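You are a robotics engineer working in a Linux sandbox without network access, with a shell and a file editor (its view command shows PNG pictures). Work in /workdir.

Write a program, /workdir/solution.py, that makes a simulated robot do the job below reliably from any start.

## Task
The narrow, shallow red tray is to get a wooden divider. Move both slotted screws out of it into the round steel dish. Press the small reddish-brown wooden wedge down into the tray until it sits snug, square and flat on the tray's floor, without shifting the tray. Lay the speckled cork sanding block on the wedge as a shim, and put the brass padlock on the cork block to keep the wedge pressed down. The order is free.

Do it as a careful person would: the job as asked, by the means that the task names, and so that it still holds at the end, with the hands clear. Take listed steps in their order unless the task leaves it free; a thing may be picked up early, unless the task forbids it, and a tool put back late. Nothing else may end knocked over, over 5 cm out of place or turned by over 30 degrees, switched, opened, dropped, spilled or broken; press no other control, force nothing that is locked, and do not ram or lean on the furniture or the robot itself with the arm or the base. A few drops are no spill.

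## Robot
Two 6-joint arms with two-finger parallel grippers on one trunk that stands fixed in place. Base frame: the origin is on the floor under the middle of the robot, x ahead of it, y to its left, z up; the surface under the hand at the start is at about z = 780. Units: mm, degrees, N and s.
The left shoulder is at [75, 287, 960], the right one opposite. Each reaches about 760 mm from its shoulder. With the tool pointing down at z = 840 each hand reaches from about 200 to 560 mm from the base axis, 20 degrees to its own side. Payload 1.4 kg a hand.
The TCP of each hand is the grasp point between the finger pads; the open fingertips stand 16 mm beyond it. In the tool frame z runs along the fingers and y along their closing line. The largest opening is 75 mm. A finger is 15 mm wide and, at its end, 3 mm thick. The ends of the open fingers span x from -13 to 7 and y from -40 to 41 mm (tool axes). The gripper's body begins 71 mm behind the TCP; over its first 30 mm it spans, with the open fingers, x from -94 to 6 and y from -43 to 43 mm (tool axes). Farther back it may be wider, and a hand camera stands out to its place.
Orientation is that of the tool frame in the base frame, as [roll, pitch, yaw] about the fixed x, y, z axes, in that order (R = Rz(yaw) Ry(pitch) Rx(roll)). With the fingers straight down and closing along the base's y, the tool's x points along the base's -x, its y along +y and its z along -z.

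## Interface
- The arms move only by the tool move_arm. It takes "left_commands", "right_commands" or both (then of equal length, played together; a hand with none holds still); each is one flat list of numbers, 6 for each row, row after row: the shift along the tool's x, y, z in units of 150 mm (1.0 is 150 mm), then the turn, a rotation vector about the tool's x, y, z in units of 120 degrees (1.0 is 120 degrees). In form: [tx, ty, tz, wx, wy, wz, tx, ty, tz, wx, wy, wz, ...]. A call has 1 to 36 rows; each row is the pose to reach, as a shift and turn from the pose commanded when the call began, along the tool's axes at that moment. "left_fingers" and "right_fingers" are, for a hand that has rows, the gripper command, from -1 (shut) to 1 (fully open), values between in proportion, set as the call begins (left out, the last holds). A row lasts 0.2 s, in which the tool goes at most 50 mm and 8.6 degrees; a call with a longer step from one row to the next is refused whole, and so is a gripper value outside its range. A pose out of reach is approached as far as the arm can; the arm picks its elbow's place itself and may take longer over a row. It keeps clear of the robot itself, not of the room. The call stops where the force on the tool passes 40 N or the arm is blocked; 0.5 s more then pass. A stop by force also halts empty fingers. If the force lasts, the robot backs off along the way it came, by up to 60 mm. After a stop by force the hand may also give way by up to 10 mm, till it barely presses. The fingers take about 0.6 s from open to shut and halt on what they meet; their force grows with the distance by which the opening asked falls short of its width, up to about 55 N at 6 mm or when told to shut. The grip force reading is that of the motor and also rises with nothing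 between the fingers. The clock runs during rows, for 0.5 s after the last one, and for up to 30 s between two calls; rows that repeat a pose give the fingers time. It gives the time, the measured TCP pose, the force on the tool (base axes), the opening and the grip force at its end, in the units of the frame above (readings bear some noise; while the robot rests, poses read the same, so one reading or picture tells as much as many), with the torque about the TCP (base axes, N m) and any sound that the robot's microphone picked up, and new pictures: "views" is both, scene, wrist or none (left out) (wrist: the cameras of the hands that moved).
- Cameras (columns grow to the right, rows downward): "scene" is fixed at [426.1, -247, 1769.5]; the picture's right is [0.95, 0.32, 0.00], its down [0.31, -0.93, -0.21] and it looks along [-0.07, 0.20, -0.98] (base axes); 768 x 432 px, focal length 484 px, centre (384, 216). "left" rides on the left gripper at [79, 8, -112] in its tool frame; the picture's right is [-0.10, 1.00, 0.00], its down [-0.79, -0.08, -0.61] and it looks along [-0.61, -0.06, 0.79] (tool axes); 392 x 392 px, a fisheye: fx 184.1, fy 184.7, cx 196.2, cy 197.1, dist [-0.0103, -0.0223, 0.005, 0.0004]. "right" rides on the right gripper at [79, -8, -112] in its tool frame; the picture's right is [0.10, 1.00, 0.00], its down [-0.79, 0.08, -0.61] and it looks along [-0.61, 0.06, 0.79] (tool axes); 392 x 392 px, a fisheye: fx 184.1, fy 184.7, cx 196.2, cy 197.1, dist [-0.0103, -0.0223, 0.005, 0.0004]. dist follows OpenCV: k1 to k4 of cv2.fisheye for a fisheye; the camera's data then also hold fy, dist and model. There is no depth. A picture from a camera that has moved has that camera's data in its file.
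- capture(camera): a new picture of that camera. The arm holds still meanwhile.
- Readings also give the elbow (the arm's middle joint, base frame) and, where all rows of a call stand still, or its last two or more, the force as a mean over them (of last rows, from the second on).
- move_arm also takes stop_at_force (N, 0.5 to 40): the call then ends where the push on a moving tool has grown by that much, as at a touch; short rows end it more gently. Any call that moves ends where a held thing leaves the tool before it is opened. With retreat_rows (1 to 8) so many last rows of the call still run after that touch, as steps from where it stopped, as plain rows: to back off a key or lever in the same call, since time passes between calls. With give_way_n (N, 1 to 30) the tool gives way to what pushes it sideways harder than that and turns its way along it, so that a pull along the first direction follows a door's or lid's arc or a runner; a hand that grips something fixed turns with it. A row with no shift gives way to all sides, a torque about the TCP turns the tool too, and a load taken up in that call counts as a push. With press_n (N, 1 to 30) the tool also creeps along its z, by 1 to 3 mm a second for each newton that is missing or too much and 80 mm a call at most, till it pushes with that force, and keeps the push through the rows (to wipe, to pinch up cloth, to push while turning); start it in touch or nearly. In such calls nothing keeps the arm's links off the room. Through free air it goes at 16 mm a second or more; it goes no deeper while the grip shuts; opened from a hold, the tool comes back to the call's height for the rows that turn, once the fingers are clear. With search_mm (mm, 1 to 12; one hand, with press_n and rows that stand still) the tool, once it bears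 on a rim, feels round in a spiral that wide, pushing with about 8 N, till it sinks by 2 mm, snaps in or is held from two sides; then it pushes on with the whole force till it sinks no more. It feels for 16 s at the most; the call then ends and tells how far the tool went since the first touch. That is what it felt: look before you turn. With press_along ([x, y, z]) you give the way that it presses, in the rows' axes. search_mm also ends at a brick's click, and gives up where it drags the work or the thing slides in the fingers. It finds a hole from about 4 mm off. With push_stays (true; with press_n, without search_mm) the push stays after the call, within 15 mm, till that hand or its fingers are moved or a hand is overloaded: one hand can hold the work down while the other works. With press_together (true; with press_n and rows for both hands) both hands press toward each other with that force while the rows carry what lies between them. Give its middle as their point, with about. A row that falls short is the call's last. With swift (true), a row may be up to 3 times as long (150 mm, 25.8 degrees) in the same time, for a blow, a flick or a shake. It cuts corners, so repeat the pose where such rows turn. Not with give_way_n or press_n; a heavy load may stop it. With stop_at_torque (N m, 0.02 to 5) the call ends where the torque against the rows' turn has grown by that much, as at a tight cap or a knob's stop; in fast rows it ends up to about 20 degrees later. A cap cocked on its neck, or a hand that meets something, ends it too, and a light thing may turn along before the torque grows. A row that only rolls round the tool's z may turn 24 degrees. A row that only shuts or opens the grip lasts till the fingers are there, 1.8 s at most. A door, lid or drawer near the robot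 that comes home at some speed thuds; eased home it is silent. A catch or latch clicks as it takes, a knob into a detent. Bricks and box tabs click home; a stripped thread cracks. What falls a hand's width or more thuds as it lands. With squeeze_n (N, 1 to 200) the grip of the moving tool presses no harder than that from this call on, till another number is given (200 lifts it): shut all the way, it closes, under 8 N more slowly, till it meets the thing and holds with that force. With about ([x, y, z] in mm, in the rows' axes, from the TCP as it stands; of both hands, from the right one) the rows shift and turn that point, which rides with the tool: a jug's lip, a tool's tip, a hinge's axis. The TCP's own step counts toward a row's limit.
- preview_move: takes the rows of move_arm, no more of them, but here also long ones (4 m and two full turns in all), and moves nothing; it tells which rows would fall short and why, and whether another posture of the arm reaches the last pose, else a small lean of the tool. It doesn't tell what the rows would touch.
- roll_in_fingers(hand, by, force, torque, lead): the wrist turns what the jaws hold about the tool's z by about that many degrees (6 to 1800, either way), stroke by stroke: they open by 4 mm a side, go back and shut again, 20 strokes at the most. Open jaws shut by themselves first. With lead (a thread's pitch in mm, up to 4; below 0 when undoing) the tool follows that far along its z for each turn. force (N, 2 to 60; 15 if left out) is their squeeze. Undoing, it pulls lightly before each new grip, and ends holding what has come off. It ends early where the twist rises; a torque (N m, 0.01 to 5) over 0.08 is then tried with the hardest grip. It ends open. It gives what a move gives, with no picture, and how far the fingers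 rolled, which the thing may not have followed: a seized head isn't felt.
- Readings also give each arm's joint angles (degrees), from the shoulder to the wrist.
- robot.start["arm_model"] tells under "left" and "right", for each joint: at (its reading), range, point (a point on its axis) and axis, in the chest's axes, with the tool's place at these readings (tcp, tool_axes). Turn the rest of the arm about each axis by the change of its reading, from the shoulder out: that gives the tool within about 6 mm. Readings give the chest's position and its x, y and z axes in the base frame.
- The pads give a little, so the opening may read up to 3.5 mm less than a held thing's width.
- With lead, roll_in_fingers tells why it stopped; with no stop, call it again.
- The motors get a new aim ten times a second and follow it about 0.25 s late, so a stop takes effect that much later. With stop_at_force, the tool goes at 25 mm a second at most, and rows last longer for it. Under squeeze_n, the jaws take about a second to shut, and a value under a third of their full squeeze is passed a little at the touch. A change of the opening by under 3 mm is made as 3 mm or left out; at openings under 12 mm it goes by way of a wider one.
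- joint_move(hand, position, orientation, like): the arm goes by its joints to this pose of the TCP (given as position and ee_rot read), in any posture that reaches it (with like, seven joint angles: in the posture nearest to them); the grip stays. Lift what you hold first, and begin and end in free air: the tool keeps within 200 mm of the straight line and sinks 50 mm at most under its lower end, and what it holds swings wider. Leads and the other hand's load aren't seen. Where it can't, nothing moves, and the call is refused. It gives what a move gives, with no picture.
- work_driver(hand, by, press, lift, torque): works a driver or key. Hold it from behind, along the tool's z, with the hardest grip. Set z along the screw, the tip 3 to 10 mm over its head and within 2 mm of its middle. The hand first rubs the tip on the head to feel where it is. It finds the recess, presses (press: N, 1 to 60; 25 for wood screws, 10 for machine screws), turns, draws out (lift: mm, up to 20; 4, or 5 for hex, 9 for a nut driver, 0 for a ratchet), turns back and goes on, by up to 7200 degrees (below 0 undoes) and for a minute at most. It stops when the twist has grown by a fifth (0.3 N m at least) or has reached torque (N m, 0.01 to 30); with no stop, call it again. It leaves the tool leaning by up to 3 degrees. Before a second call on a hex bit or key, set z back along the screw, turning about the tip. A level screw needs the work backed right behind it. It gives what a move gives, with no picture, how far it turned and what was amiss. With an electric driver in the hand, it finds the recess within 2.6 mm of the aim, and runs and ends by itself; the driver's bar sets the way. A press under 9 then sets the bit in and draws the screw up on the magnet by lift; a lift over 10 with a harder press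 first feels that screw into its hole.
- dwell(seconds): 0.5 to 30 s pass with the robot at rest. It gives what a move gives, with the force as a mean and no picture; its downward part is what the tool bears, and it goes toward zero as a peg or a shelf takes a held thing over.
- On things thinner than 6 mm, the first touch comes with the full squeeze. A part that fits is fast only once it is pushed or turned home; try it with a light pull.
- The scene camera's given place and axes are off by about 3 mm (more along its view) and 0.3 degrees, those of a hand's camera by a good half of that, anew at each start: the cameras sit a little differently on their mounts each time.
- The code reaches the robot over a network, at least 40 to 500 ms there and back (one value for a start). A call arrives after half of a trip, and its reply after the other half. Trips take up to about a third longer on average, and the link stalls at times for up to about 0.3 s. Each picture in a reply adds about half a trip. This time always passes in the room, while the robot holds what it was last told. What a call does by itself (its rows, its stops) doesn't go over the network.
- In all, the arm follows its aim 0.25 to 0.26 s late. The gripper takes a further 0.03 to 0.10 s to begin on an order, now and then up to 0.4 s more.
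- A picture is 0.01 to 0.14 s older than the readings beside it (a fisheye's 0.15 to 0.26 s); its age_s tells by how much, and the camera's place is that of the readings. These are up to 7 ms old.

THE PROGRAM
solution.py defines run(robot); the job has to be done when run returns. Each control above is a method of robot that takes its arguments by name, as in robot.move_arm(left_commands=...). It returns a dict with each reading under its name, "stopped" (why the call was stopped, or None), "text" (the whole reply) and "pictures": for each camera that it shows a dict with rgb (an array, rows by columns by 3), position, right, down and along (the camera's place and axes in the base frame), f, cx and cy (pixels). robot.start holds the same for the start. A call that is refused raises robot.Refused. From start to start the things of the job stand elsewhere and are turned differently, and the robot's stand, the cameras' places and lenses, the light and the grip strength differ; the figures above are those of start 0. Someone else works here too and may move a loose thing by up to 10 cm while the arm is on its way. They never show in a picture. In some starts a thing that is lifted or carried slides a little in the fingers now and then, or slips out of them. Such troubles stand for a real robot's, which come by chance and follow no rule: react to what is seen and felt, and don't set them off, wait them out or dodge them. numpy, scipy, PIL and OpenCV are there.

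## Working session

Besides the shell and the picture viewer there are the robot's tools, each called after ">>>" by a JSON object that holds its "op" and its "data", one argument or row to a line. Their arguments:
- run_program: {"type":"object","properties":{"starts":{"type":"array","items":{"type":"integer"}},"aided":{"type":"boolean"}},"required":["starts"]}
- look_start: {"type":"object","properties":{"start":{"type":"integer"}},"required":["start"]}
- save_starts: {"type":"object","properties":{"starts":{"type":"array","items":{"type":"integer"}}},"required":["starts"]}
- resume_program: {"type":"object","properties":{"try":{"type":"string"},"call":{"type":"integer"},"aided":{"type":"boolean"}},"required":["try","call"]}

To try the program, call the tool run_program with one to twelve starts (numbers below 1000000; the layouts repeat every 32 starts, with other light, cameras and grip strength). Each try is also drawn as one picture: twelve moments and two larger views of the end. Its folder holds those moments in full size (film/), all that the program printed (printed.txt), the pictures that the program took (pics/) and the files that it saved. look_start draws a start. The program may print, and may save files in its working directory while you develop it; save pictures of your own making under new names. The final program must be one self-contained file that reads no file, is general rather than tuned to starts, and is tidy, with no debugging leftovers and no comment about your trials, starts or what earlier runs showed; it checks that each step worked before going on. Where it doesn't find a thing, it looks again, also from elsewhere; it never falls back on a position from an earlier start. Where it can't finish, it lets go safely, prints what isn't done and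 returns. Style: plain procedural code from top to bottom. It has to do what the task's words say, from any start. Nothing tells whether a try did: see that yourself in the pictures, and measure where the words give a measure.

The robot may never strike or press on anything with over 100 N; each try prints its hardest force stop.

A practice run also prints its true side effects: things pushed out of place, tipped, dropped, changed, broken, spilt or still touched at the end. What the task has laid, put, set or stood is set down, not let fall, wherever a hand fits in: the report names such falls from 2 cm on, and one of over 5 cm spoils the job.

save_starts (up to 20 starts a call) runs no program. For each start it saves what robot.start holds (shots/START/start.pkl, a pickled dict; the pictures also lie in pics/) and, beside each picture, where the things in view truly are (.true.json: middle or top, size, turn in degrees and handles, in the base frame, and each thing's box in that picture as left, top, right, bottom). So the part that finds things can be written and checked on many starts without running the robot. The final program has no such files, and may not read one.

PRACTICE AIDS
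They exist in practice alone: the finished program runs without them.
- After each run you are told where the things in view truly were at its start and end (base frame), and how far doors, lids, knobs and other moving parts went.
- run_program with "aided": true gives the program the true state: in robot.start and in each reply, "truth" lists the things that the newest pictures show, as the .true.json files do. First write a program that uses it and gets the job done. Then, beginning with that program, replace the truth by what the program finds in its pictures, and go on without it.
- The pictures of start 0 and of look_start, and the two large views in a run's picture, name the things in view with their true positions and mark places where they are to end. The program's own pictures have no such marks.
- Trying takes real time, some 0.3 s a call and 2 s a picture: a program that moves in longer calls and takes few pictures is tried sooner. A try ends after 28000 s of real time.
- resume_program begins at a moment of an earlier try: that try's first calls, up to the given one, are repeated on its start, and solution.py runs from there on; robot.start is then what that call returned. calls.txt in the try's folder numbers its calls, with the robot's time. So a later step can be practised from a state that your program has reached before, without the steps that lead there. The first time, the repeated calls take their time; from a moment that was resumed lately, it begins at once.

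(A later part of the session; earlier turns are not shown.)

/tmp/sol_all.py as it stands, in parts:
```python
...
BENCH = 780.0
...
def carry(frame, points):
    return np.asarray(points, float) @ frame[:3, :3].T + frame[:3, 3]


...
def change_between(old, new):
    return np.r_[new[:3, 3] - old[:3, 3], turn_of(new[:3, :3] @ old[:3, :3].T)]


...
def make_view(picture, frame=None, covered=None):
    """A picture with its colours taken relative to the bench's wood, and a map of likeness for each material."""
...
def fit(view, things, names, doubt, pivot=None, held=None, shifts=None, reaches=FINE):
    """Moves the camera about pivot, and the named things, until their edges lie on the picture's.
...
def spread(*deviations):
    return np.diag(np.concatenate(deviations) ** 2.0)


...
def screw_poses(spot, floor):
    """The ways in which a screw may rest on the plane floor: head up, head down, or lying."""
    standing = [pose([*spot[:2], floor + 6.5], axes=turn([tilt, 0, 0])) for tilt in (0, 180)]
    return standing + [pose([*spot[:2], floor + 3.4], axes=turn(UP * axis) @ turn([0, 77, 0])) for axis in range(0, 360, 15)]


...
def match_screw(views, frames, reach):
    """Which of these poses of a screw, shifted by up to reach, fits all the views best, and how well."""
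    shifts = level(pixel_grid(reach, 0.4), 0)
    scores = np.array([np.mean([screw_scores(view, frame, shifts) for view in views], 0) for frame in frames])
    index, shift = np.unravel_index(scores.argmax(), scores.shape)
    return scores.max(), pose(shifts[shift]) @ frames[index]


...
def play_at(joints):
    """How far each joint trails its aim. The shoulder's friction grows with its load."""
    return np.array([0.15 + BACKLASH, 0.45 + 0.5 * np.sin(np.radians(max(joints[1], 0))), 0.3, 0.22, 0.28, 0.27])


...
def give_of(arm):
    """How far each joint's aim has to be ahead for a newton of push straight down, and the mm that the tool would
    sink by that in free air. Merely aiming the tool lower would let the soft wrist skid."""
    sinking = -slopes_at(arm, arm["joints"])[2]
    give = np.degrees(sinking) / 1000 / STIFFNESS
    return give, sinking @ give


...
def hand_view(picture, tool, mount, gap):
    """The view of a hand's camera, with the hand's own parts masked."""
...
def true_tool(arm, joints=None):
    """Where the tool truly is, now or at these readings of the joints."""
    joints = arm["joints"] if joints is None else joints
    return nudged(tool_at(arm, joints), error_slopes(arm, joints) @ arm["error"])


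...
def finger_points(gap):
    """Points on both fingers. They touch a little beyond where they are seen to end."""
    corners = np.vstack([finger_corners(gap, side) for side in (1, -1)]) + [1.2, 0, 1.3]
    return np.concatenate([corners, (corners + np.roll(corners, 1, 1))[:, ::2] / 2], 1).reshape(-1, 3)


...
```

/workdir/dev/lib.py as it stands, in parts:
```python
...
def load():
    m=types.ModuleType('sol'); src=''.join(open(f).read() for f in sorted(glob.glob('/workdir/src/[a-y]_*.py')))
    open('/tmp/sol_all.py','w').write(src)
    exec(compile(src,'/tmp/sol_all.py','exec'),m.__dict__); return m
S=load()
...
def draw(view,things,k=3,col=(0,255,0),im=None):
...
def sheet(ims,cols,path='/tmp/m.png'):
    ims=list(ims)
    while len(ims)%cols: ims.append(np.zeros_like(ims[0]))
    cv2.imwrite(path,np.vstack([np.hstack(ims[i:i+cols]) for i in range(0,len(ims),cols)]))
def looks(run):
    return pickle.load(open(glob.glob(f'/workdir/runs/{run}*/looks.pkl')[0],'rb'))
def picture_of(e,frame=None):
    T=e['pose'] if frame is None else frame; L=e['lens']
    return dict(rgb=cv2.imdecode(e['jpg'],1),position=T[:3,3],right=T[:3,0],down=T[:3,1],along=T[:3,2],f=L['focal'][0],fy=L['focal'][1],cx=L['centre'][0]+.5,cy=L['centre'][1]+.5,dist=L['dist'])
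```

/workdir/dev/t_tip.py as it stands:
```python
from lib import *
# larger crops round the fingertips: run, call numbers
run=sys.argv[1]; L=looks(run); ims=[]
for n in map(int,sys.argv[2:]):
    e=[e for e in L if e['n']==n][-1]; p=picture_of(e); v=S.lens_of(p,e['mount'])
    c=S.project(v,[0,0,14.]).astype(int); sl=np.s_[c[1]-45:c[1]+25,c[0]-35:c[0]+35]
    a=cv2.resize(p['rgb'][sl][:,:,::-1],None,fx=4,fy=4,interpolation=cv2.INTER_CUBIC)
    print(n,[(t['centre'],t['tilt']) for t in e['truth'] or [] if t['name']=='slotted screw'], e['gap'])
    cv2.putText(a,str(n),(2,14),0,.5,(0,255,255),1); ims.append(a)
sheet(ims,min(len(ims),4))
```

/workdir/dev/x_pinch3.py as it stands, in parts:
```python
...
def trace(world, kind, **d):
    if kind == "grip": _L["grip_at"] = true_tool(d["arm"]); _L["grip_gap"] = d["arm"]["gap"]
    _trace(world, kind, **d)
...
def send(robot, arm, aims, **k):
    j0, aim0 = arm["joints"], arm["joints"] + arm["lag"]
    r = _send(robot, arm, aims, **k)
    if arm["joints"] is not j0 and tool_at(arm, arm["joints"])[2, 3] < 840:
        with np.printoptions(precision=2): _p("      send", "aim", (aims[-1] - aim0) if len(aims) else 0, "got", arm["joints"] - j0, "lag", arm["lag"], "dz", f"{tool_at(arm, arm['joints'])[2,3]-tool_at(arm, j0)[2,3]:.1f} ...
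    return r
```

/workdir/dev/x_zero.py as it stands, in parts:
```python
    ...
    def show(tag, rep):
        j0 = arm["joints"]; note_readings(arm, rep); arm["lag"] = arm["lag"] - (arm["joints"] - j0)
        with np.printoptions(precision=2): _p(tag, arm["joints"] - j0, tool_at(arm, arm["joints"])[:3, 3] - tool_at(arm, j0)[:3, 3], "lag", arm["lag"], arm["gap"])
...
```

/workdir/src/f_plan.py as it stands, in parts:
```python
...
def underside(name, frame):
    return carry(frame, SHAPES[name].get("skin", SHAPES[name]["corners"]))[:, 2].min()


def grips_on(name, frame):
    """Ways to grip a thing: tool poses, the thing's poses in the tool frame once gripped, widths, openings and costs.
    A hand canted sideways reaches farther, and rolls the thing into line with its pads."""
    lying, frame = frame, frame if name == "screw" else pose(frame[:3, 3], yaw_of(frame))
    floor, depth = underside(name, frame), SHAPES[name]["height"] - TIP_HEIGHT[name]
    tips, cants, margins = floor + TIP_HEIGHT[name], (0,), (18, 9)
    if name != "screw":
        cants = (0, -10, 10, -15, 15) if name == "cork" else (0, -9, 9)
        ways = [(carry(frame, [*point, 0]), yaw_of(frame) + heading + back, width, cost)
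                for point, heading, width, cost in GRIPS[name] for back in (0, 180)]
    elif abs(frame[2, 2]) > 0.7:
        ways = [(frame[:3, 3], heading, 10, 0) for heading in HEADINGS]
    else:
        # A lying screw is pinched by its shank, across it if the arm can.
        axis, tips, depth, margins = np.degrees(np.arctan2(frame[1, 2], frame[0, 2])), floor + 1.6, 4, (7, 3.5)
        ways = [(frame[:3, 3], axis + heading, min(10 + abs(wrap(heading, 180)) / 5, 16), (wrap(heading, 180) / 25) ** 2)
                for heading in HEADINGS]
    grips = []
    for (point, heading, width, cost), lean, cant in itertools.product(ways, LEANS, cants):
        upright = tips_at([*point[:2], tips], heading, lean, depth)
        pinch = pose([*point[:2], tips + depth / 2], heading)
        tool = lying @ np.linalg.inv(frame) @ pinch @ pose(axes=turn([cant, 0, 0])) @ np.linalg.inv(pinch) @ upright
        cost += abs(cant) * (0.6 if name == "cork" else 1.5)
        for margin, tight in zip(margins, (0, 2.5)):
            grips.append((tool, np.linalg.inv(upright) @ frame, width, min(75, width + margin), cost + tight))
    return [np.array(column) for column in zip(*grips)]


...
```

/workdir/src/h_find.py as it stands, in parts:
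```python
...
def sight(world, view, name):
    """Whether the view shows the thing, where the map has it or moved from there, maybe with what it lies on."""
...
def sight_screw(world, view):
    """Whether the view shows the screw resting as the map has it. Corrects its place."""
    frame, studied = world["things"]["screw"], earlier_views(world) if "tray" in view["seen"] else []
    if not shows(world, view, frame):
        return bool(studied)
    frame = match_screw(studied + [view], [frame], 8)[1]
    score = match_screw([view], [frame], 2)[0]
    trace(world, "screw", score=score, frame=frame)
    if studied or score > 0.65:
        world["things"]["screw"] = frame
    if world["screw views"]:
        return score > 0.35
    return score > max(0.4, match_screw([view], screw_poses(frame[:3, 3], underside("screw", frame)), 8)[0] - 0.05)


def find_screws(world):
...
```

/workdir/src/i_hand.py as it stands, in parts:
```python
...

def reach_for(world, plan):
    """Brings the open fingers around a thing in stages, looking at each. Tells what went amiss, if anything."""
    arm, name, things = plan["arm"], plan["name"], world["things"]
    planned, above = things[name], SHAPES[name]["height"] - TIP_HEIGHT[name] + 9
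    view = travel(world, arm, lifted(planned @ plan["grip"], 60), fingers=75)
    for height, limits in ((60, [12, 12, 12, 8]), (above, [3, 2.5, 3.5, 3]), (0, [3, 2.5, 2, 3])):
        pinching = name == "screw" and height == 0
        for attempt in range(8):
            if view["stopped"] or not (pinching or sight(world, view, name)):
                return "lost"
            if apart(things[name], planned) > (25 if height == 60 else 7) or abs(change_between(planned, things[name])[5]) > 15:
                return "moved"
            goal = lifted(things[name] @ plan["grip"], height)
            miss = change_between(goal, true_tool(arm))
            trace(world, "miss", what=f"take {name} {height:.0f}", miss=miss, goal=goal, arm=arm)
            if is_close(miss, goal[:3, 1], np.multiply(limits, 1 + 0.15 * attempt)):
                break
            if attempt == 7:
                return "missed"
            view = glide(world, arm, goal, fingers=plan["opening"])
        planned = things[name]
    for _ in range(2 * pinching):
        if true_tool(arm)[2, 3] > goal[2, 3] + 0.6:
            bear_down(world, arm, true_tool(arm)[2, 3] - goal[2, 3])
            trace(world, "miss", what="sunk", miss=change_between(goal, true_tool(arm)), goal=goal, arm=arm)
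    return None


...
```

```bash
cd /workdir/dev; python t_tip.py 023_start46 109 112 67 70 98 101 56 59; grep -E "^(10[7-9]|11[0-2]) " ../runs/023_start46/log.txt | grep -v fit | cut -c1-170
```

```text
109 [([538.0, -125.0, 787.0], 78), ([565.0, -90.0, 787.0], 78)] 17.8
112 [([536.0, -120.0, 787.0], 78), ([565.0, -90.0, 787.0], 78)] 17.2
67 [([528.0, -126.0, 788.0], 78), ([555.0, -98.0, 787.0], 78)] 21.1
70 [([528.0, -126.0, 788.0], 78), ([555.0, -98.0, 787.0], 78)] 20.1
98 [([538.0, -125.0, 787.0], 78), ([565.0, -90.0, 787.0], 78)] 20.5
101 [([538.0, -125.0, 787.0], 78), ([565.0, -90.0, 787.0], 78)] 20.1
56 [([506.0, -139.0, 787.0], 78), ([555.0, -98.0, 787.0], 78)] 17.5
59 [([528.0, -126.0, 788.0], 78), ([555.0, -98.0, 787.0], 78)] 17.2
107 320.8       send aim [ 0.02  1.23  8.09 -9.19  0.05  0.07] got [ 0.17  1.34  8.42 -9.72  0.57  0.26] lag [ 0.21  0.75 -0.68  0.56 -0.02  0.08] dz -47.5
107 320.8    look 87 r [ 532.2 -127.7  817. ] gap 20.8 F [-1.7 -0.9  1.1] tra[-1.3 -0.7  0.  -0.3] dis[-2.5 -3.3 -0.   0.1]
107 320.8    screw 0.96 [ 536.4 -126.2  787.4]
107 320.8   miss take screw 18 [-2.4 -1.  -5.5 -0.4  0.3 -0.2] elbow 48
108 322.6       send aim [-0.7  -1.51 -1.46  1.01 -0.72 -0.65] got [-0.07  0.21 -1.95  1.71 -0.48 -0.29] lag [-0.32 -1.16  0.63 -0.82 -0.17 -0.19] dz 6.7
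108 322.6    look 88 r [ 534.2 -126.7  823.7] gap 17.8 F [-2.5 -0.1 -2.6] tra[-1.4 -0.8 -0.  -0.3] dis[-2.5 -3.2  0.   0.2]
108 322.6    screw 0.94 [ 536.4 -126.2  787.4]
108 322.6   miss take screw 18 [-0.3  0.   1.3 -0.1  0.4  0.1] elbow 46
108 322.6   miss take screw 0 [-0.3  0.  19.8 -0.1  0.4  0.1] elbow 46
109 324.7       send aim [ 0.36  2.49  3.83 -4.56  0.61  0.57] got [ 0.    0.45  4.09 -5.03  0.1   0.25] lag [ 0.    1.21 -0.62  0.42  0.31  0.1 ] dz -21.0
109 324.7    look 89 r [ 533.7 -126.8  803.4] gap 17.8 F [1.9 0.7 1.4] tra[-1.5 -0.8 -0.  -0.3] dis[-2.5 -3.3 -0.   0. ]
109 324.7   miss take screw 0 [-0.9 -0.1 -0.5  0.1  0.1 -0.2] elbow 50
110 326.7       send aim 0 got [ 0.   -0.03  0.01  0.01 -0.02 -0.08] lag [ 0.05  0.87  0.24 -0.16  0.36  0.24] dz 0.2
110 326.7  GRIP gap 0.0
111 328.0       send aim 0 got [ 0.    0.04 -0.07  0.04  0.01  0.04] lag [ 0.05  0.83  0.31 -0.19  0.35  0.2 ] dz 0.0
112 330.9    look 90 r [ 534.4 -126.9  852.1] gap 17.2 F [ 1.2  0.5 -2.5] tra[-2.4 -0.9  0.  -0.3] dis[-2.5 -3.1  0.  -0.1]
112 330.9 PINCH 0.2 18 -0.9 0.1 -0.3 17 0 0.0 17.2 dropped 1
```

View /tmp/m.png

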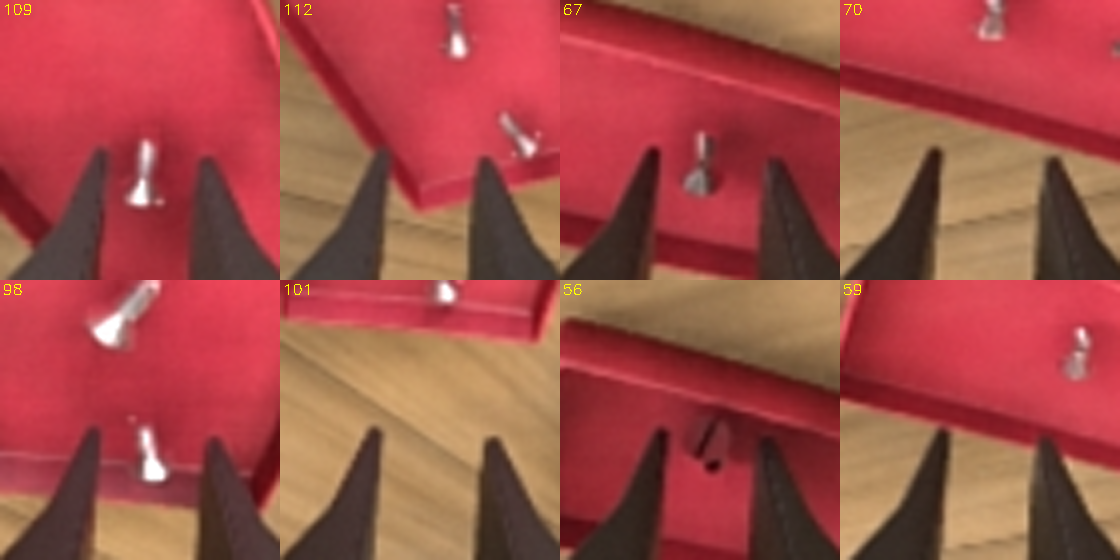

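```bash
cd /workdir/runs; for c in "3 91" "3 134" "8 135"; do set -- $c; grep -E "^ *($(($2-3))|$(($2-2))|$(($2-1))|$2) " 023_start$1/log.txt | grep -v "fit\|send" | cut -c1-170 | tail -7; done; grep -B8 "PINCH 1.0.*lost" 023_*/log.txt | grep -v "fit\|send"| cut -c1-170; cd ../dev; python t_tip.py 023_start3 90 133
```

```text
 89 242.1   miss take screw 60 [ 1.4 -1.4  0.1  0.2  0.1  0.2] elbow 43
 89 242.1    screw 0.78 [ 501.8 -135.2  787.4]
 89 242.1   miss take screw 18 [ 1.4 -1.4 41.6  0.2  0.1  0.2] elbow 43
 90 244.8    look 74 r [ 501.8 -133.6  819. ] gap 42.0 F [-2.2 -1.6  1. ] tra[ 2.7 -2.  -0.   0.4] cor[ 3.  -3.5 -0.   0.5] wed[ 2.2 -3.7 -0.  -0.3] pad[ 3.  -3.2 -0.  -0
 90 244.8    screw 0.31 [ 501.8 -135.2  787.4]
 91 247.8    look 75 r [ 501.6 -133.4  869.9] gap 17.9 F [-0.  -0.1 -2.4] tra[ 2.9 -2.   0.   0.4] cor[ 3.1 -3.6  0.   0.5] wed[ 1.8 -3.8  0.  -0.4] pad[ 3.  -3.1  0.  -0
 91 247.8 PINCH 0.2 0 - - - 17 0 - - lost ?
132 364.6   miss take screw 60 [ 1.   1.2  0.2 -0.3  0.2  0.2] elbow 42
132 364.6    screw 0.94 [ 497.  -125.4  787.4]
132 364.6   miss take screw 18 [ 1.   1.2 41.7 -0.3  0.2  0.2] elbow 42
133 367.2    look 110 r [ 497.5 -126.9  818.5] gap 42.0 F [-0.3  0.3  1.1] tra[ 3.3 -3.   0.  -0.2] dis[ 1.6 -3.3 -0.   0.2] cor[ 1.4 -3.1  0.   0.1] wed[ 1.9 -3.1 -0.  -
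133 367.2    screw 0.33 [ 497.  -125.4  787.4]
134 370.3    look 111 r [ 499.4 -125.8  871.3] gap 18.1 F [-2.2 -0.7 -2.2] tra[ 3.4 -3.   0.  -0.1] dis[ 2.1 -3.1  0.  -0.4] cor[ 1.5 -3.1  0.   0.1] wed[ 1.9 -3.2 -0.  -
134 370.3 PINCH 0.2 0 - - - 17 0 - - lost ?
133 391.4   miss take screw 60 [-0.6 -0.1 -0.9 -0.3 -0.3  0.2] elbow 45
133 391.4    screw 0.88 [ 539.2 -181.8  787.4]
133 391.4   miss take screw 18 [-0.6 -0.1 40.6 -0.3 -0.3  0.2] elbow 45
134 394.1    look 108 r [ 537.4 -180.2  821.6] gap 39.0 F [-3.  -0.5  0.7] tra[-5.2  0.1 -0.  -0.5]
134 394.1    screw 0.21 [ 539.2 -182.2  787.4]
135 396.9    look 109 r [ 536.9 -179.8  872.1] gap 20.8 F [-2.7 -1.2 -2.6] tra[-4.8  0.1  0.  -0.5] cor[-5.3  1.3  0.   0.3]
135 396.9 PINCH 0.2 18 - - - 20 165 - - lost ?
023_start21/log.txt- 66 184.5    screw 0.97 [600.2 -36.6 790.5]
023_start21/log.txt- 66 184.5   miss take screw 18 [-3.7  0.1 41.1 -0.1 -0.2 -0.2] elbow 41
023_start21/log.txt- 67 187.4    look 54 l [593.8 -32.8 820.8] gap 37.8 F [-4.6  2.4  1.6] tra[-2.1 -1.7 -0.1  0.1]
023_start21/log.txt- 67 187.4    screw 0.71 [599.4 -36.2 790.5]
023_start21/log.txt- 68 190.5    look 55 l [593.  -32.6 867.2] gap 28.7 F [-0.5  0.6 -3.1] tra[-1.7 -1.9  0.1  0. ]
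023_start21/log.txt: 68 190.5 PINCH 1.0 43 - - - 28 -1 - - lost ?
90 [([499.0, -134.0, 787.0], 78), ([547.0, -114.0, 787.0], 78)] 42.0
133 [([493.0, -121.0, 787.0], 78), ([551.0, -111.0, 791.0], 180)] 42.0
```

View /tmp/m.png

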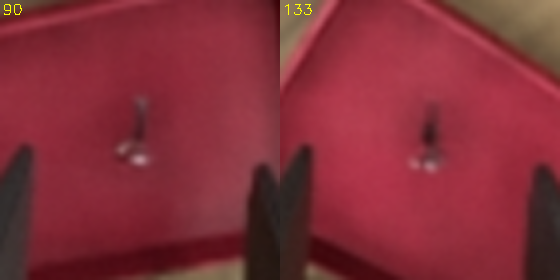

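```bash
cd /workdir; python - <<'EOF'
p='src/h_find.py'; s=open(p).read()
s=s.replace('''    if world["screw views"]:
        return score > 0.35
    return score > max(0.4, match_screw([view], screw_poses(frame[:3, 3], underside("screw", frame)), 8)[0] - 0.05)
''','''    if world["screw views"]:
        # Right under the hand a lying screw mirrors that, and may hardly show.
        return score > 0.35 or true_tool(view["arm"])[2, 3] < BENCH + 55
    return score > max(0.4, match_screw([view], screw_poses(frame[:3, 3], underside("screw", frame)), 8)[0] - 0.08)
''')
open(p,'w').write(s)
p='src/i_hand.py'; s=open(p).read()
i=s.index('    for _ in range(2 * pinching):'); j=s.index('    return None')
s=s[:i]+'''    if name == "screw" and is_lying(things[name]):
        touch_down(world, arm)
        trace(world, "miss", what="sunk", miss=change_between(goal, true_tool(arm)), goal=goal, arm=arm)
'''+s[j:]
s=s.replace('''def reach_for(''','''def touch_down(world, arm):
    """Lets the fingertips sink onto what is under them, then takes the push off, so that they won't drag it."""
    give = give_of(arm)[0]
    play = np.where(abs(give) > 0.05, np.sign(give) * play_at(arm["joints"]), arm["lag"])
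    send(world["robot"], arm, arm["joints"] + play + np.outer([0, 0.5, 1], give))
    trace(world, "touch", z=true_tool(arm)[2, 3], give=give, sinks=give_of(arm)[1])
    send(world["robot"], arm, [arm["joints"] + 0.5 * play])


def reach_for(''')
s=s.replace('''        pinching = name == "screw" and height == 0
''','').replace('''not (pinching or sight(world, view, name))''','''not ((name == "screw" and height == 0) or sight(world, view, name))''')
open(p,'w').write(s)
p='src/f_plan.py'; s=open(p).read()
s=s.replace('''def grips_on(''','''def is_lying(screw):
    return abs(screw[2, 2]) < 0.7


def grips_on(''').replace('''    elif abs(frame[2, 2]) > 0.7:
''','''    elif not is_lying(frame):
''').replace('''    lying, frame = frame, frame if''','''    resting, frame = frame, frame if''').replace('tool = lying @','tool = resting @')
open(p,'w').write(s)
EOF
dev/build.sh dev/x_trace.py dev/x_pinch3.py
```

```text
1844 solution.py
```

>>> {"op": "run_program", "data": {
  "starts": [21,46,3],
  "aided": true
}}

```text
start 21: the program ran to its end; ended at 643 s after 206 calls; force stops 0; side effects: none; picture: runs/026_start21/film.png
truly, at the start (base frame, mm): slotted screw middle [595.0, -34.0, 791.0], turned 157.0 degrees; steel dish middle [541.0, 126.0, 790.0], turned 173.0 degrees; slotted screw middle [554.0, -16.0, 791.0], turned 157.0 degrees; wood offcut middle [418.0, -83.0, 789.0], turned -178.0 degrees; screw tray top [577.0, -26.0, 784.0], turned 157.0 degrees; sanding block middle [435.0, -175.0, 795.0], turned -159.0 degrees; padlock middle [424.0, 0.0, 787.0], turned 36.0 degrees; stay nut middle [520.0, 128.0, 788.0], turned 173.0 degrees; stay nut middle [549.0, 106.0, 788.0], turned -162.0 degrees; stay nut middle [554.0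, 143.0, 788.0], turned -137.0 degrees; red screw tray middle [577.0, -26.0, 786.0], turned 157.0 degrees; middle bench drawer middle [490.0, 110.0, 650.0], slid to 0.0 (shut 0.0, open 328.0)
truly, at the end (base frame, mm): slotted screw middle [590.0, -62.0, 787.0], turned -121.0 degrees; steel dish middle [541.0, 126.0, 790.0], turned 173.0 degrees; slotted screw middle [628.0, -49.0, 787.0], turned -139.0 degrees; wood offcut middle [418.0, -83.0, 789.0], turned -178.0 degrees; screw tray top [602.0, -37.0, 784.0], turned 155.0 degrees; sanding block middle [435.0, -175.0, 795.0], turned -159.0 degrees; padlock middle [424.0, 0.0, 787.0], turned 36.0 degrees; red screw tray middle [602.0, -37.0, 786.0], turned 155.0 degrees; stay nut middle [549.0, 106.0, 788.0], turned -162.0 degrees; stay nut middle [520.0, 128.0, 788.0], turned 173.0 degrees; stay nut middle [554.0, 143.0, 788.0], turned -137.0 degrees; middle bench drawer middle [490.0, 110.0, 650.0], slid to 0.0 (shut 0.0, open 328.0); near latch rod of the blue locker door middle [712.0, 312.0, 793.0], slid to 0.0 (shut 0.0, open 16.0); hardwood block middle [690.0, -335.0, 805.0], turned -177.0 degrees; key plate middle [810.0, -295.0, 782.0], turned -168.0 degrees; right bench drawer middle [490.0, -384.0, 650.0], slid to 0.0 (shut 0.0, open 328.0)
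truly, parts that move: middle bench drawer slides from 0 (shut) to 328 (open) mm: 0 at the start, 0 to 0 on the way, 0 at the end; left bench drawer slides from 0 (shut) to 328 (open) mm: 0 at the start, 0 to 0 on the way, 0 at the end; right bench drawer slides from 0 (shut) to 328 (open) mm: 0 at the start, 0 to 0 on the way, 0 at the end; near latch rod of the blue locker door slides from 0 (shut) to 16 (open) mm: 0 at the start, 0 to 0 on the way, 0 at the end; latch spindle of the blue locker door turns from 0 (shut) to 60 (open) degrees: 0 at the start, 0 to 0 on the way, 0 at the end
calls 206 t 642.4

start 46: the program ran to its end; ended at 431 s after 155 calls; force stops 0; side effects: none; picture: runs/026_start46/film.png
truly, at the start (base frame, mm): slotted screw middle [521.0, -143.0, 791.0], turned 45.0 degrees; steel dish middle [535.0, 37.0, 790.0], turned 95.0 degrees; slotted screw middle [553.0, -112.0, 791.0], turned 45.0 degrees; wood offcut middle [352.0, -197.0, 789.0], turned -4.0 degrees; screw tray top [535.0, -129.0, 784.0], turned 45.0 degrees; sanding block middle [383.0, -312.0, 795.0], turned -59.0 degrees; padlock middle [325.0, 34.0, 787.0], turned 28.0 degrees; stay nut middle [518.0, 25.0, 788.0], turned 120.0 degrees; stay nut middle [533.0, 58.0, 788.0], turned 95.0 degrees; red screw tray middle [535.0, -129.0, 786.0], turned 45.0 degrees; stay nut middle [554.0, 28.0, 788.0], turned 145.0 degrees; middle bench drawer middle [440.0, 10.0, 650.0], slid to 0.0 (shut 0.0, open 328.0); hardwood block middle [640.0, -435.0, 805.0], turned -177.0 degrees
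truly, at the end (base frame, mm): slotted screw middle [533.0, -106.0, 787.0], turned -35.0 degrees; steel dish middle [535.0, 37.0, 790.0], turned 95.0 degrees; slotted screw middle [573.0, -119.0, 788.0], turned -146.0 degrees; wood offcut middle [352.0, -197.0, 789.0], turned -4.0 degrees; screw tray top [556.0, -107.0, 784.0], turned 47.0 degrees; sanding block middle [383.0, -312.0, 795.0], turned -59.0 degrees; padlock middle [325.0, 34.0, 787.0], turned 28.0 degrees; red screw tray middle [556.0, -107.0, 786.0], turned 47.0 degrees; stay nut middle [554.0, 28.0, 788.0], turned 145.0 degrees; stay nut middle [518.0, 25.0, 788.0], turned 120.0 degrees; stay nut middle [533.0, 58.0, 788.0], turned 95.0 degrees; middle bench drawer middle [440.0, 10.0, 650.0], slid to 0.0 (shut 0.0, open 328.0); near latch rod of the blue locker door middle [662.0, 212.0, 793.0], slid to 0.0 (shut 0.0, open 16.0); hardwood block middle [640.0, -435.0, 805.0], turned -177.0 degrees; key plate middle [760.0, -395.0, 782.0], turned -168.0 degrees; left bench drawer middle [441.0, 503.0, 650.0], slid to 0.0 (shut 0.0, open 328.0)
truly, parts that move: middle bench drawer slides from 0 (shut) to 328 (open) mm: 0 at the start, 0 to 0 on the way, 0 at the end; left bench drawer slides from 0 (shut) to 328 (open) mm: 0 at the start, 0 to 0 on the way, 0 at the end; right bench drawer slides from 0 (shut) to 328 (open) mm: 0 at the start, 0 to 0 on the way, 0 at the end; near latch rod of the blue locker door slides from 0 (shut) to 16 (open) mm: 0 at the start, 0 to 0 on the way, 0 at the end
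calls 155 t 430.4

start 3: the program ran to its end; ended at 483 s after 177 calls; force stops 0; side effects: none; picture: runs/026_start3/film.png
truly, at the start (base frame, mm): slotted screw middle [507.0, -127.0, 791.0], turned 17.0 degrees; steel dish middle [479.0, 55.0, 790.0], turned -174.0 degrees; slotted screw middle [550.0, -114.0, 791.0], turned 17.0 degrees; wood offcut middle [314.0, -205.0, 789.0], turned 88.0 degrees; screw tray top [526.0, -121.0, 784.0], turned 17.0 degrees; sanding block middle [418.0, -268.0, 795.0], turned 35.0 degrees; padlock middle [363.0, -24.0, 787.0], turned -142.0 degrees; stay nut middle [458.0, 53.0, 788.0], turned -174.0 degrees; stay nut middle [492.0, 38.0, 788.0], turned -149.0 degrees; stay nut middle [487.0, 74.0, 788.0], turned -124.0 degrees; red screw tray middle [526.0, -121.0, 786.0], turned 17.0 degrees; middle bench drawer middle [440.0, 10.0, 650.0], slid to 0.0 (shut 0.0, open 328.0); hardwood block middle [640.0, -435.0, 805.0], turned -177.0 degrees; right bench drawer middle [440.0, -484.0, 650.0], slid to 0.0 (shut 0.0, open 328.0)
truly, at the end (base frame, mm): slotted screw middle [492.0, -136.0, 787.0], turned -161.0 degrees; steel dish middle [479.0, 55.0, 790.0], turned -174.0 degrees; slotted screw middle [532.0, -123.0, 787.0], turned 97.0 degrees; wood offcut middle [314.0, -205.0, 789.0], turned 88.0 degrees; screw tray top [515.0, -129.0, 784.0], turned 18.0 degrees; sanding block middle [490.0, -253.0, 795.0], turned 37.0 degrees; padlock middle [363.0, -24.0, 787.0], turned -142.0 degrees; red screw tray middle [515.0, -129.0, 786.0], turned 18.0 degrees; stay nut middle [492.0, 38.0, 788.0], turned -149.0 degrees; stay nut middle [458.0, 53.0, 788.0], turned -174.0 degrees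; stay nut middle [487.0, 74.0, 788.0], turned -124.0 degrees; middle bench drawer middle [440.0, 10.0, 650.0], slid to 0.0 (shut 0.0, open 328.0); hardwood block middle [640.0, -435.0, 805.0], turned -177.0 degrees; key plate middle [760.0, -395.0, 782.0], turned -168.0 degrees; near latch rod of the blue locker door middle [662.0, 212.0, 793.0], slid to 0.0 (shut 0.0, open 16.0); left bench drawer middle [441.0, 503.0, 650.0], slid to 0.0 (shut 0.0, open 328.0)
truly, parts that move: middle bench drawer slides from 0 (shut) to 328 (open) mm: 0 at the start, 0 to 0 on the way, 0 at the end; right bench drawer slides from 0 (shut) to 328 (open) mm: 0 at the start, 0 to 0 on the way, 0 at the end; left bench drawer slides from 0 (shut) to 328 (open) mm: 0 at the start, 0 to 0 on the way, 0 at the end; near latch rod of the blue locker door slides from 0 (shut) to 16 (open) mm: 0 at the start, 0 to 0 on the way, 0 at the end
calls 177 t 483.0
```

```bash
cd /workdir/dev; ./pin 026; cd ../runs; cat 026_*46/log.txt | grep -B4 -A3 -E "TOUCH" | grep -E "send|sunk|screw 0|GRIP" | cut -c1-160 | head -30
```

```text
026_start21/log.txt:206 642.4 NOPLAN none found
0 l10 x-1.9 y-0.8 z-1.9 op17 9.1 9.1 held t3 3@82
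0 l18 x-2.3 y1.2 z-1.6 op17 8.6 8.6 held t1 3@175
0 l18 x-2.7 y-0.9 z-1.7 op17 9.1 9.1 held t2 3@30
0 l18 x-6.5 y4.8 z-4.2 op17 0.0 17.2 dropped t9 46@67
0 l24 x-1.7 y-0.9 z-2.0 op17 8.4 8.4 held t2 3@69
0 l24 x-2.0 y1.3 z-1.2 op17 8.4 8.4 held t1 3@43
0 l30 x-3.9 y2.1 z-5.1 op17 0.0 17.2 dropped t6 46@55
0 l30 x-4.7 y1.3 z-5.2 op17 0.0 17.2 dropped t4 46@118
0 l35 x-0.4 y0.2 z-1.2 op17 8.4 8.4 held t1 21@203
0 l35 x0.5 y-0.2 z-2.1 op17 8.9 8.9 held t1 21@104
0 l35 x0.7 y-0.2 z-1.2 op17 9.1 9.1 held t2 21@137
0 l39 x-0.1 y-1.3 z-1.5 op17 3.4 3.4 held t2 21@170
0 l43 x-1.2 y2.0 z-3.2 op17 3.3 3.3 held t1 46@104
0 l43 x-2.1 y0.4 z-2.0 op17 3.4 3.4 held t6 21@157
15 l18 x-0.9 y-0.1 z-1.0 op20 8.6 8.6 held t1 3@148
15 l18 x-4.8 y0.6 z-3.9 op20 0.0 20.1 dropped t1 46@93
15 l24 x-3.7 y0.1 z-4.8 op20 0.0 20.1 dropped t11 46@130
15 l35 x-1.8 y3.2 z-3.4 op20 3.3 3.3 held t5 46@78
15 l35 x-3.0 y-0.7 z-3.6 op20 0.0 20.1 dropped t6 46@155
15 l35 x2.0 y0.7 z-1.1 op20 8.0 8.0 held t4 21@54
15 l39 x-1.3 y-1.0 z-0.3 op20 3.4 3.2 held t0 21@72
15 l43 x-0.2 y0.2 z-0.2 op20 3.4 3.4 held t4 21@123
15 l43 x-1.9 y-0.4 z-0.4 op20 3.2 3.2 held t5 21@40
30 l30 x-3.4 y3.4 z-3.2 op23 0.0 23.1 dropped t4 46@142
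165 l0 x-0.2 y1.7 z-1.7 op20 8.9 8.9 held t1 3@134
180 l0 x-0.3 y-0.3 z-1.4 op17 3.4 3.4 held t1 3@161
180 l10 x-2.3 y1.5 z-0.7 op17 0.0 16.9 dropped t8 3@110
180 l24 x-1.5 y-1.0 z-0.9 op17 3.2 3.2 held t0 3@96
180 l24 x-1.5 y0.9 z-1.5 op17 3.4 3.4 held t2 3@121
180 l39 x2.6 y0.1 z-0.3 op17 8.0 8.0 held t4 21@87
180 l43 x-2.2 y-0.1 z-1.0 op17 8.6 8.6 held t1 21@189

      1 -1.0 held op28 t1
      8 1.0 held op28 t0
      1 1.0 held op28 t3
 50 152.8   miss take screw 0 [-0.4  0.2  1.1 -0.   0.2 -0.2] elbow 59
 51 154.7       send aim [0.   0.26 0.21 0.93 0.11 0.  ] got [ 0.    0.32  0.55  0.19 -0.09 -0.06] lag [ 0.06  0.88 -0.03  0.42  0.45  0.2 ] dz -5.9
 52 156.1       send aim [-0.03 -0.46  0.18 -0.31 -0.31 -0.13] got [ 0.    0.04 -0.03 -0.03  0.03  0.06] lag [0.03 0.38 0.18 0.14 0.11 0.  ] dz -0.2
 52 156.1   miss sunk [-4.8 -1.1 -5.2 -0.3  1.2 -0.2] elbow 60
 53 157.9       send aim 0 got [ 0.   -0.05  0.1  -0.22  0.11 -0.04] lag [0.03 0.43 0.08 0.35 0.   0.04] dz 0.1
 62 184.6   miss take screw 0 [-0.9 -0.4  1.3 -0.2  0.2  0.1] elbow 53
 63 186.6       send aim [0.   0.28 0.22 0.73 0.   0.  ] got [ 0.   -0.01  1.22 -0.28  0.01 -0.15] lag [-0.03  1.19 -0.74  0.58  0.17 -0.07] dz -5.3
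 64 187.9       send aim [ 0.01 -0.77  0.89 -0.47 -0.08 -0.04] got [ 0.    0.03 -0.04  0.15 -0.01 -0.02] lag [-0.01  0.39  0.19 -0.04  0.1  -0.09] dz -0.1
 64 187.9   miss sunk [-6.5 -2.4 -4.3 -0.6  1.2  0.2] elbow 54
 65 189.9       send aim 0 got [ 0.   -0.57  1.05 -0.72  0.12 -0.15] lag [-0.01  0.96 -0.86  0.68 -0.02  0.06] dz 0.1
 74 218.7   miss take screw 0 [0.  0.8 1.2 0.  0.  0. ] elbow 53
 75 220.8       send aim [0.   0.28 0.17 0.86 0.31 0.  ] got [0.04 0.1  0.66 0.04 0.35 0.01] lag [ 0.2   1.13 -0.15  0.49  0.18  0.22] dz -4.5
 76 222.1       send aim [-0.08 -0.7   0.3  -0.38 -0.04 -0.11] got [ 0.   -0.02  0.04 -0.06 -0.1  -0.03] lag [0.12 0.45 0.11 0.17 0.24 0.15] dz 0.1
 76 222.1   miss sunk [-3.6 -0.7 -3.3 -0.4  0.7  0. ] elbow 54
 77 224.1       send aim 0 got [ 0.    0.04 -0.1   0.12  0.09 -0.01] lag [0.12 0.41 0.22 0.05 0.15 0.16] dz 0.0
 88 256.8   miss take screw 0 [0.4 0.  0.3 0.3 0.  0. ] elbow 53
 89 258.8       send aim [ 0.    0.33  0.18  0.54 -0.02  0.01] got [ 0.    0.27  0.26  0.39 -0.03 -0.07] lag [-0.28  0.92  0.23 -0.04 -0.11  0.08] dz -3.6
 90 260.1       send aim [ 0.14 -0.5  -0.08  0.15  0.05 -0.08] got [ 0.   -0.05  0.28 -0.13  0.04  0.07] lag [-0.14  0.47 -0.13  0.24 -0.1  -0.07] dz -0.8
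 90 260.1   miss sunk [-3.9 -1.6 -4.3 -0.   1.   0. ] elbow 53
 91 262.3       send aim 0 got [ 0.    0.02 -0.17  0.35  0.03 -0.04] lag [-0.14  0.45  0.05 -0.11 -0.13 -0.03] dz 0.5
100 287.9   miss take screw 0 [-1.4  0.8 -0.9  0.1  0.5  0.2] elbow 70
101 289.9       send aim [0.   0.45 0.31 1.12 0.56 0.  ] got [ 0.   -0.04  0.63 -0.37  0.24  0.34] lag [-0.13  1.23 -0.1   1.12  0.29 -0.18] dz -2.7
102 291.2       send aim [ 0.06 -0.82  0.25 -1.01 -0.15  0.26] got [ 0.    0.02  0.01 -0.28 -0.04  0.22] lag [-0.06  0.39  0.14  0.39  0.18 -0.15] dz 0.2
102 291.2   miss sunk [-2.7  0.1 -3.4  0.1  0.7 -0.3] elbow 70
103 293.9       send aim 0 got [ 0.   -0.01 -0.03 -0.02  0.08  0.02] lag [-0.06  0.39  0.17  0.42  0.1  -0.16] dz 0.2
113 323.6   miss take screw 0 [-0.2 -0.   0.6 -0.1  0.1 -0.2] elbow 73
114 325.6       send aim [0.   0.31 0.23 0.93 0.49 0.  ] got [0.   0.41 0.31 0.36 0.34 0.08] lag [0.04 0.73 0.2  0.24 0.01 0.1 ] dz -5.4
115 327.0       send aim [-0.02 -0.33 -0.05 -0.13  0.13 -0.01] got [ 0.   -0.01  0.04  0.18  0.03  0.04] lag [ 0.02  0.41  0.11 -0.07  0.11  0.04] dz -0.3
115 327.0   miss sunk [-5.  -2.7 -5.4 -0.8  1.3 -0.4] elbow 74
116 328.7       send aim 0 got [ 0.   -0.    0.02 -0.24  0.01  0.06] lag [ 0.02  0.41  0.09  0.17  0.09 -0.02] dz 0.2
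```

```bash
cd /workdir/dev; cat > /tmp/v.py <<'EOF'
import sys; sys.path.insert(0,'/workdir/dev')
from lib import *
for d in sorted(glob.glob('/workdir/runs/026_*'))+sorted(glob.glob('/workdir/runs/023_*8'))+sorted(glob.glob('/workdir/runs/016_*')):
    L=pickle.load(open(d+'/looks.pkl','rb'))
    for h in ('left','right'):
        es=[e for e in L if e['hand']==h]
        if es: e=es[0]; print(d[14:],h[0],e['mount'][:3,3],e['mount'][:3,2],e['lens']['focal'],e['lens']['centre'])
L=pickle.load(open('/workdir/runs/026_start46/looks.pkl','rb'))
for e in L:
    if e['tool'][2,3]<815 and not e['held']:
        v=S.hand_view(picture_of(e),e['pose']@np.linalg.inv(e['mount']),e['mount'],e['gap']); th={'tray':e['things']['tray']}
        r=S.fit(v,th,['tray'],S.spread([5,5,5,2,2,2],np.zeros(6)),e['tool'][:3,3],reaches=(4,)+S.FINE)
        low=lambda T:S.carry(T,S.finger_points(e['gap']))[:,2].min()-784
        print(e['n'],round(low(e['tool']),1),round(low(r['view']['pose']@np.linalg.inv(e['mount'])),1),r['met'],np.sqrt(np.diag(r['doubt']))[:6])
EOF
python /tmp/v.py
```

```text
026_start21 l [  80.06    5.73 -113.94] [-0.61 -0.06  0.79] [184.1 184.7] [195.7 196.6]
026_start21 r [  77.44   -8.84 -110.67] [-0.61  0.06  0.79] [184.1 184.7] [195.7 196.6]
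026_start3 l [  78.95    6.14 -111.22] [-0.61 -0.06  0.79] [184.1 184.7] [195.7 196.6]
026_start3 r [  79.69   -7.52 -112.92] [-0.61  0.06  0.79] [184.1 184.7] [195.7 196.6]
026_start46 l [  82.64    9.49 -114.05] [-0.61 -0.06  0.79] [184.1 184.7] [195.7 196.6]
026_start46 r [  79.54   -7.57 -116.67] [-0.61  0.06  0.79] [184.1 184.7] [195.7 196.6]
023_start8 l [  78.92    7.83 -110.74] [-0.61 -0.06  0.79] [184.1 184.7] [195.7 196.6]
023_start8 r [  79.27  -10.22 -111.29] [-0.61  0.06  0.79] [184.1 184.7] [195.7 196.6]
016_start12 l [  80.63    8.96 -113.51] [-0.61 -0.06  0.79] [184.1 184.7] [195.7 196.6]
016_start12 r [  79.82   -6.58 -113.63] [-0.61  0.06  0.79] [184.1 184.7] [195.7 196.6]
016_start14 l [  80.04    8.44 -112.06] [-0.61 -0.06  0.79] [184.1 184.7] [195.7 196.6]
016_start14 r [  78.43   -7.17 -110.1 ] [-0.61  0.06  0.79] [184.1 184.7] [195.7 196.6]
016_start16 l [  79.67    7.69 -110.06] [-0.61 -0.06  0.79] [184.1 184.7] [195.7 196.6]
016_start16 r [  80.19   -8.89 -113.27] [-0.61  0.06  0.79] [184.1 184.7] [195.7 196.6]
016_start20 l [  76.64    6.58 -109.18] [-0.61 -0.06  0.79] [184.1 184.7] [195.7 196.6]
016_start20 r [  80.99   -9.12 -113.2 ] [-0.61  0.06  0.79] [184.1 184.7] [195.7 196.6]
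016_start21 l [  80.06    5.73 -113.94] [-0.61 -0.06  0.79] [184.1 184.7] [195.7 196.6]
016_start21 r [  77.44   -8.84 -110.67] [-0.61  0.06  0.79] [184.1 184.7] [195.7 196.6]
016_start22 l [  78.38    8.48 -111.17] [-0.61 -0.06  0.79] [184.1 184.7] [195.7 196.6]
016_start22 r [  77.68   -7.12 -110.29] [-0.61  0.06  0.79] [184.1 184.7] [195.7 196.6]
016_start3 l [  78.95    6.14 -111.22] [-0.61 -0.06  0.79] [184.1 184.7] [195.7 196.6]
016_start3 r [  79.69   -7.52 -112.92] [-0.61  0.06  0.79] [184.1 184.7] [195.7 196.6]
7 3.3 2.9 {'tray': (np.float64(1.0), np.int64(37))} [0.33 0.49 0.74 0.88 0.71 0.25]
15 2.2 2.0 {'tray': (np.float64(1.0), np.int64(41))} [0.21 0.23 0.49 0.49 0.67 0.19]
23 5.6 5.4 {'tray': (np.float64(1.0), np.int64(38))} [0.32 0.51 0.68 0.9  0.72 0.24]
31 2.3 2.1 {'tray': (np.float64(1.0), np.int64(41))} [0.21 0.22 0.44 0.48 0.68 0.19]
39 5.2 5.2 {'tray': (np.float64(1.0), np.int64(36))} [0.38 0.52 0.93 0.9  0.72 0.29]
50 2.6 2.3 {'tray': (np.float64(0.9772727272727273), np.int64(44))} [0.37 0.33 0.27 0.71 0.66 0.14]
62 2.9 2.9 {'tray': (np.float64(1.0), np.int64(35))} [0.46 0.25 0.56 0.75 0.88 0.22]
74 2.8 2.8 {'tray': (np.float64(0.9545454545454546), np.int64(44))} [0.21 0.18 0.23 0.54 0.3  0.2 ]
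88 1.8 1.7 {'tray': (np.float64(0.9705882352941176), np.int64(34))} [0.24 0.44 0.59 0.79 0.79 0.25]
100 0.5 0.6 {'tray': (np.float64(0.9772727272727273), np.int64(44))} [0.25 0.17 0.2  0.38 0.29 0.15]
113 2.2 2.0 {'tray': (np.float64(0.9411764705882353), np.int64(34))} [0.33 0.38 0.31 0.6  0.61 0.29]
125 1.1 0.7 {'tray': (np.float64(1.0), np.int64(40))} [0.22 0.22 0.4  0.39 0.65 0.21]
137 3.1 3.3 {'tray': (np.float64(0.9473684210526315), np.int64(38))} [0.34 0.44 0.46 0.58 0.39 0.28]
149 4.7 4.6 {'tray': (np.float64(1.0), np.int64(42))} [0.28 0.19 0.31 0.23 0.53 0.29]
150 1.9 1.7 {'tray': (np.float64(1.0), np.int64(41))} [0.31 0.19 0.32 0.24 0.53 0.29]
```

```bash
cd /workdir/dev; ls ../runs/026_start46/pics | head -5; cat > /tmp/v.py <<'EOF'
import sys; sys.path.insert(0,'/workdir/dev')
from lib import *
ims=[]
for d in ('026_start46','026_start3'):
  L=pickle.load(open(f'/workdir/runs/{d}/looks.pkl','rb'))
  out=[]
  for e in L:
    if e['hand']=='right' and e['gap']>74.5:
        v=S.make_view(picture_of(e,e['mount']),e['pose']); v['pose']=e['mount']
        r=S.fit(v,{'fingers':np.eye(4)},['fingers'],S.spread([4,4,4,.2,.2,.2],np.zeros(6)),reaches=(4,)+S.FINE)
        out.append((*r['view']['pose'][:3,3],r['met']['fingers'][0],e['gap']))
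        if len(out) in (3,): ims.append(draw(v,{'fingers':np.eye(4)},4)[4*170:4*330,4*50:4*345])
  out=np.array(out); print(d,len(out)); print(out[:12]); print(np.median(out,0),out.std(0))
sheet(ims[:1],1)
EOF
python /tmp/v.py
```

```text
000_left.json
000_left.png
000_right.json
000_right.png
000_scene.json
026_start46 56
[[  76.17   -9.06 -111.59    1.     74.9 ]
 [  76.15   -9.07 -111.64    1.     74.9 ]
 [  76.16   -9.07 -111.63    1.     74.9 ]
 [  76.41   -9.08 -112.14    0.98   74.9 ]
 [  76.43   -9.08 -112.06    1.     74.9 ]
 [  76.51   -9.11 -112.37    0.99   74.6 ]
 [  76.5    -9.11 -112.31    1.     74.6 ]
 [  76.4    -9.08 -112.16    0.98   74.9 ]
 [  76.42   -9.09 -112.09    1.     74.9 ]
 [  76.18   -9.05 -111.73    0.99   74.9 ]
 [  76.21   -9.05 -111.68    1.     74.9 ]
 [  76.16   -9.04 -111.68    0.99   74.9 ]]
[  76.41   -9.08 -112.11    1.     74.9 ] [0.22 0.03 0.4  0.02 0.15]
026_start3 50
[[  79.8    -7.61 -113.31    0.98   75.  ]
 [  79.75   -7.57 -113.13    1.     75.  ]
 [  79.77   -7.54 -113.14    0.95   75.  ]
 [  80.24   -7.6  -114.03    1.     74.7 ]
 [  80.25   -7.6  -114.01    1.     74.7 ]
 [  79.75   -7.57 -113.12    1.     75.  ]
 [  79.75   -7.57 -113.09    1.     75.  ]
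 [  79.7    -7.55 -113.09    0.98   75.  ]
 [  79.74   -7.57 -113.19    1.     75.  ]
 [  79.77   -7.56 -113.12    1.     75.  ]
 [  79.75   -7.56 -113.14    1.     75.  ]
 [  79.75   -7.57 -113.09    1.     75.  ]]
[  79.75   -7.57 -113.13    1.     75.  ] [0.16 0.02 0.29 0.02 0.1 ]
```

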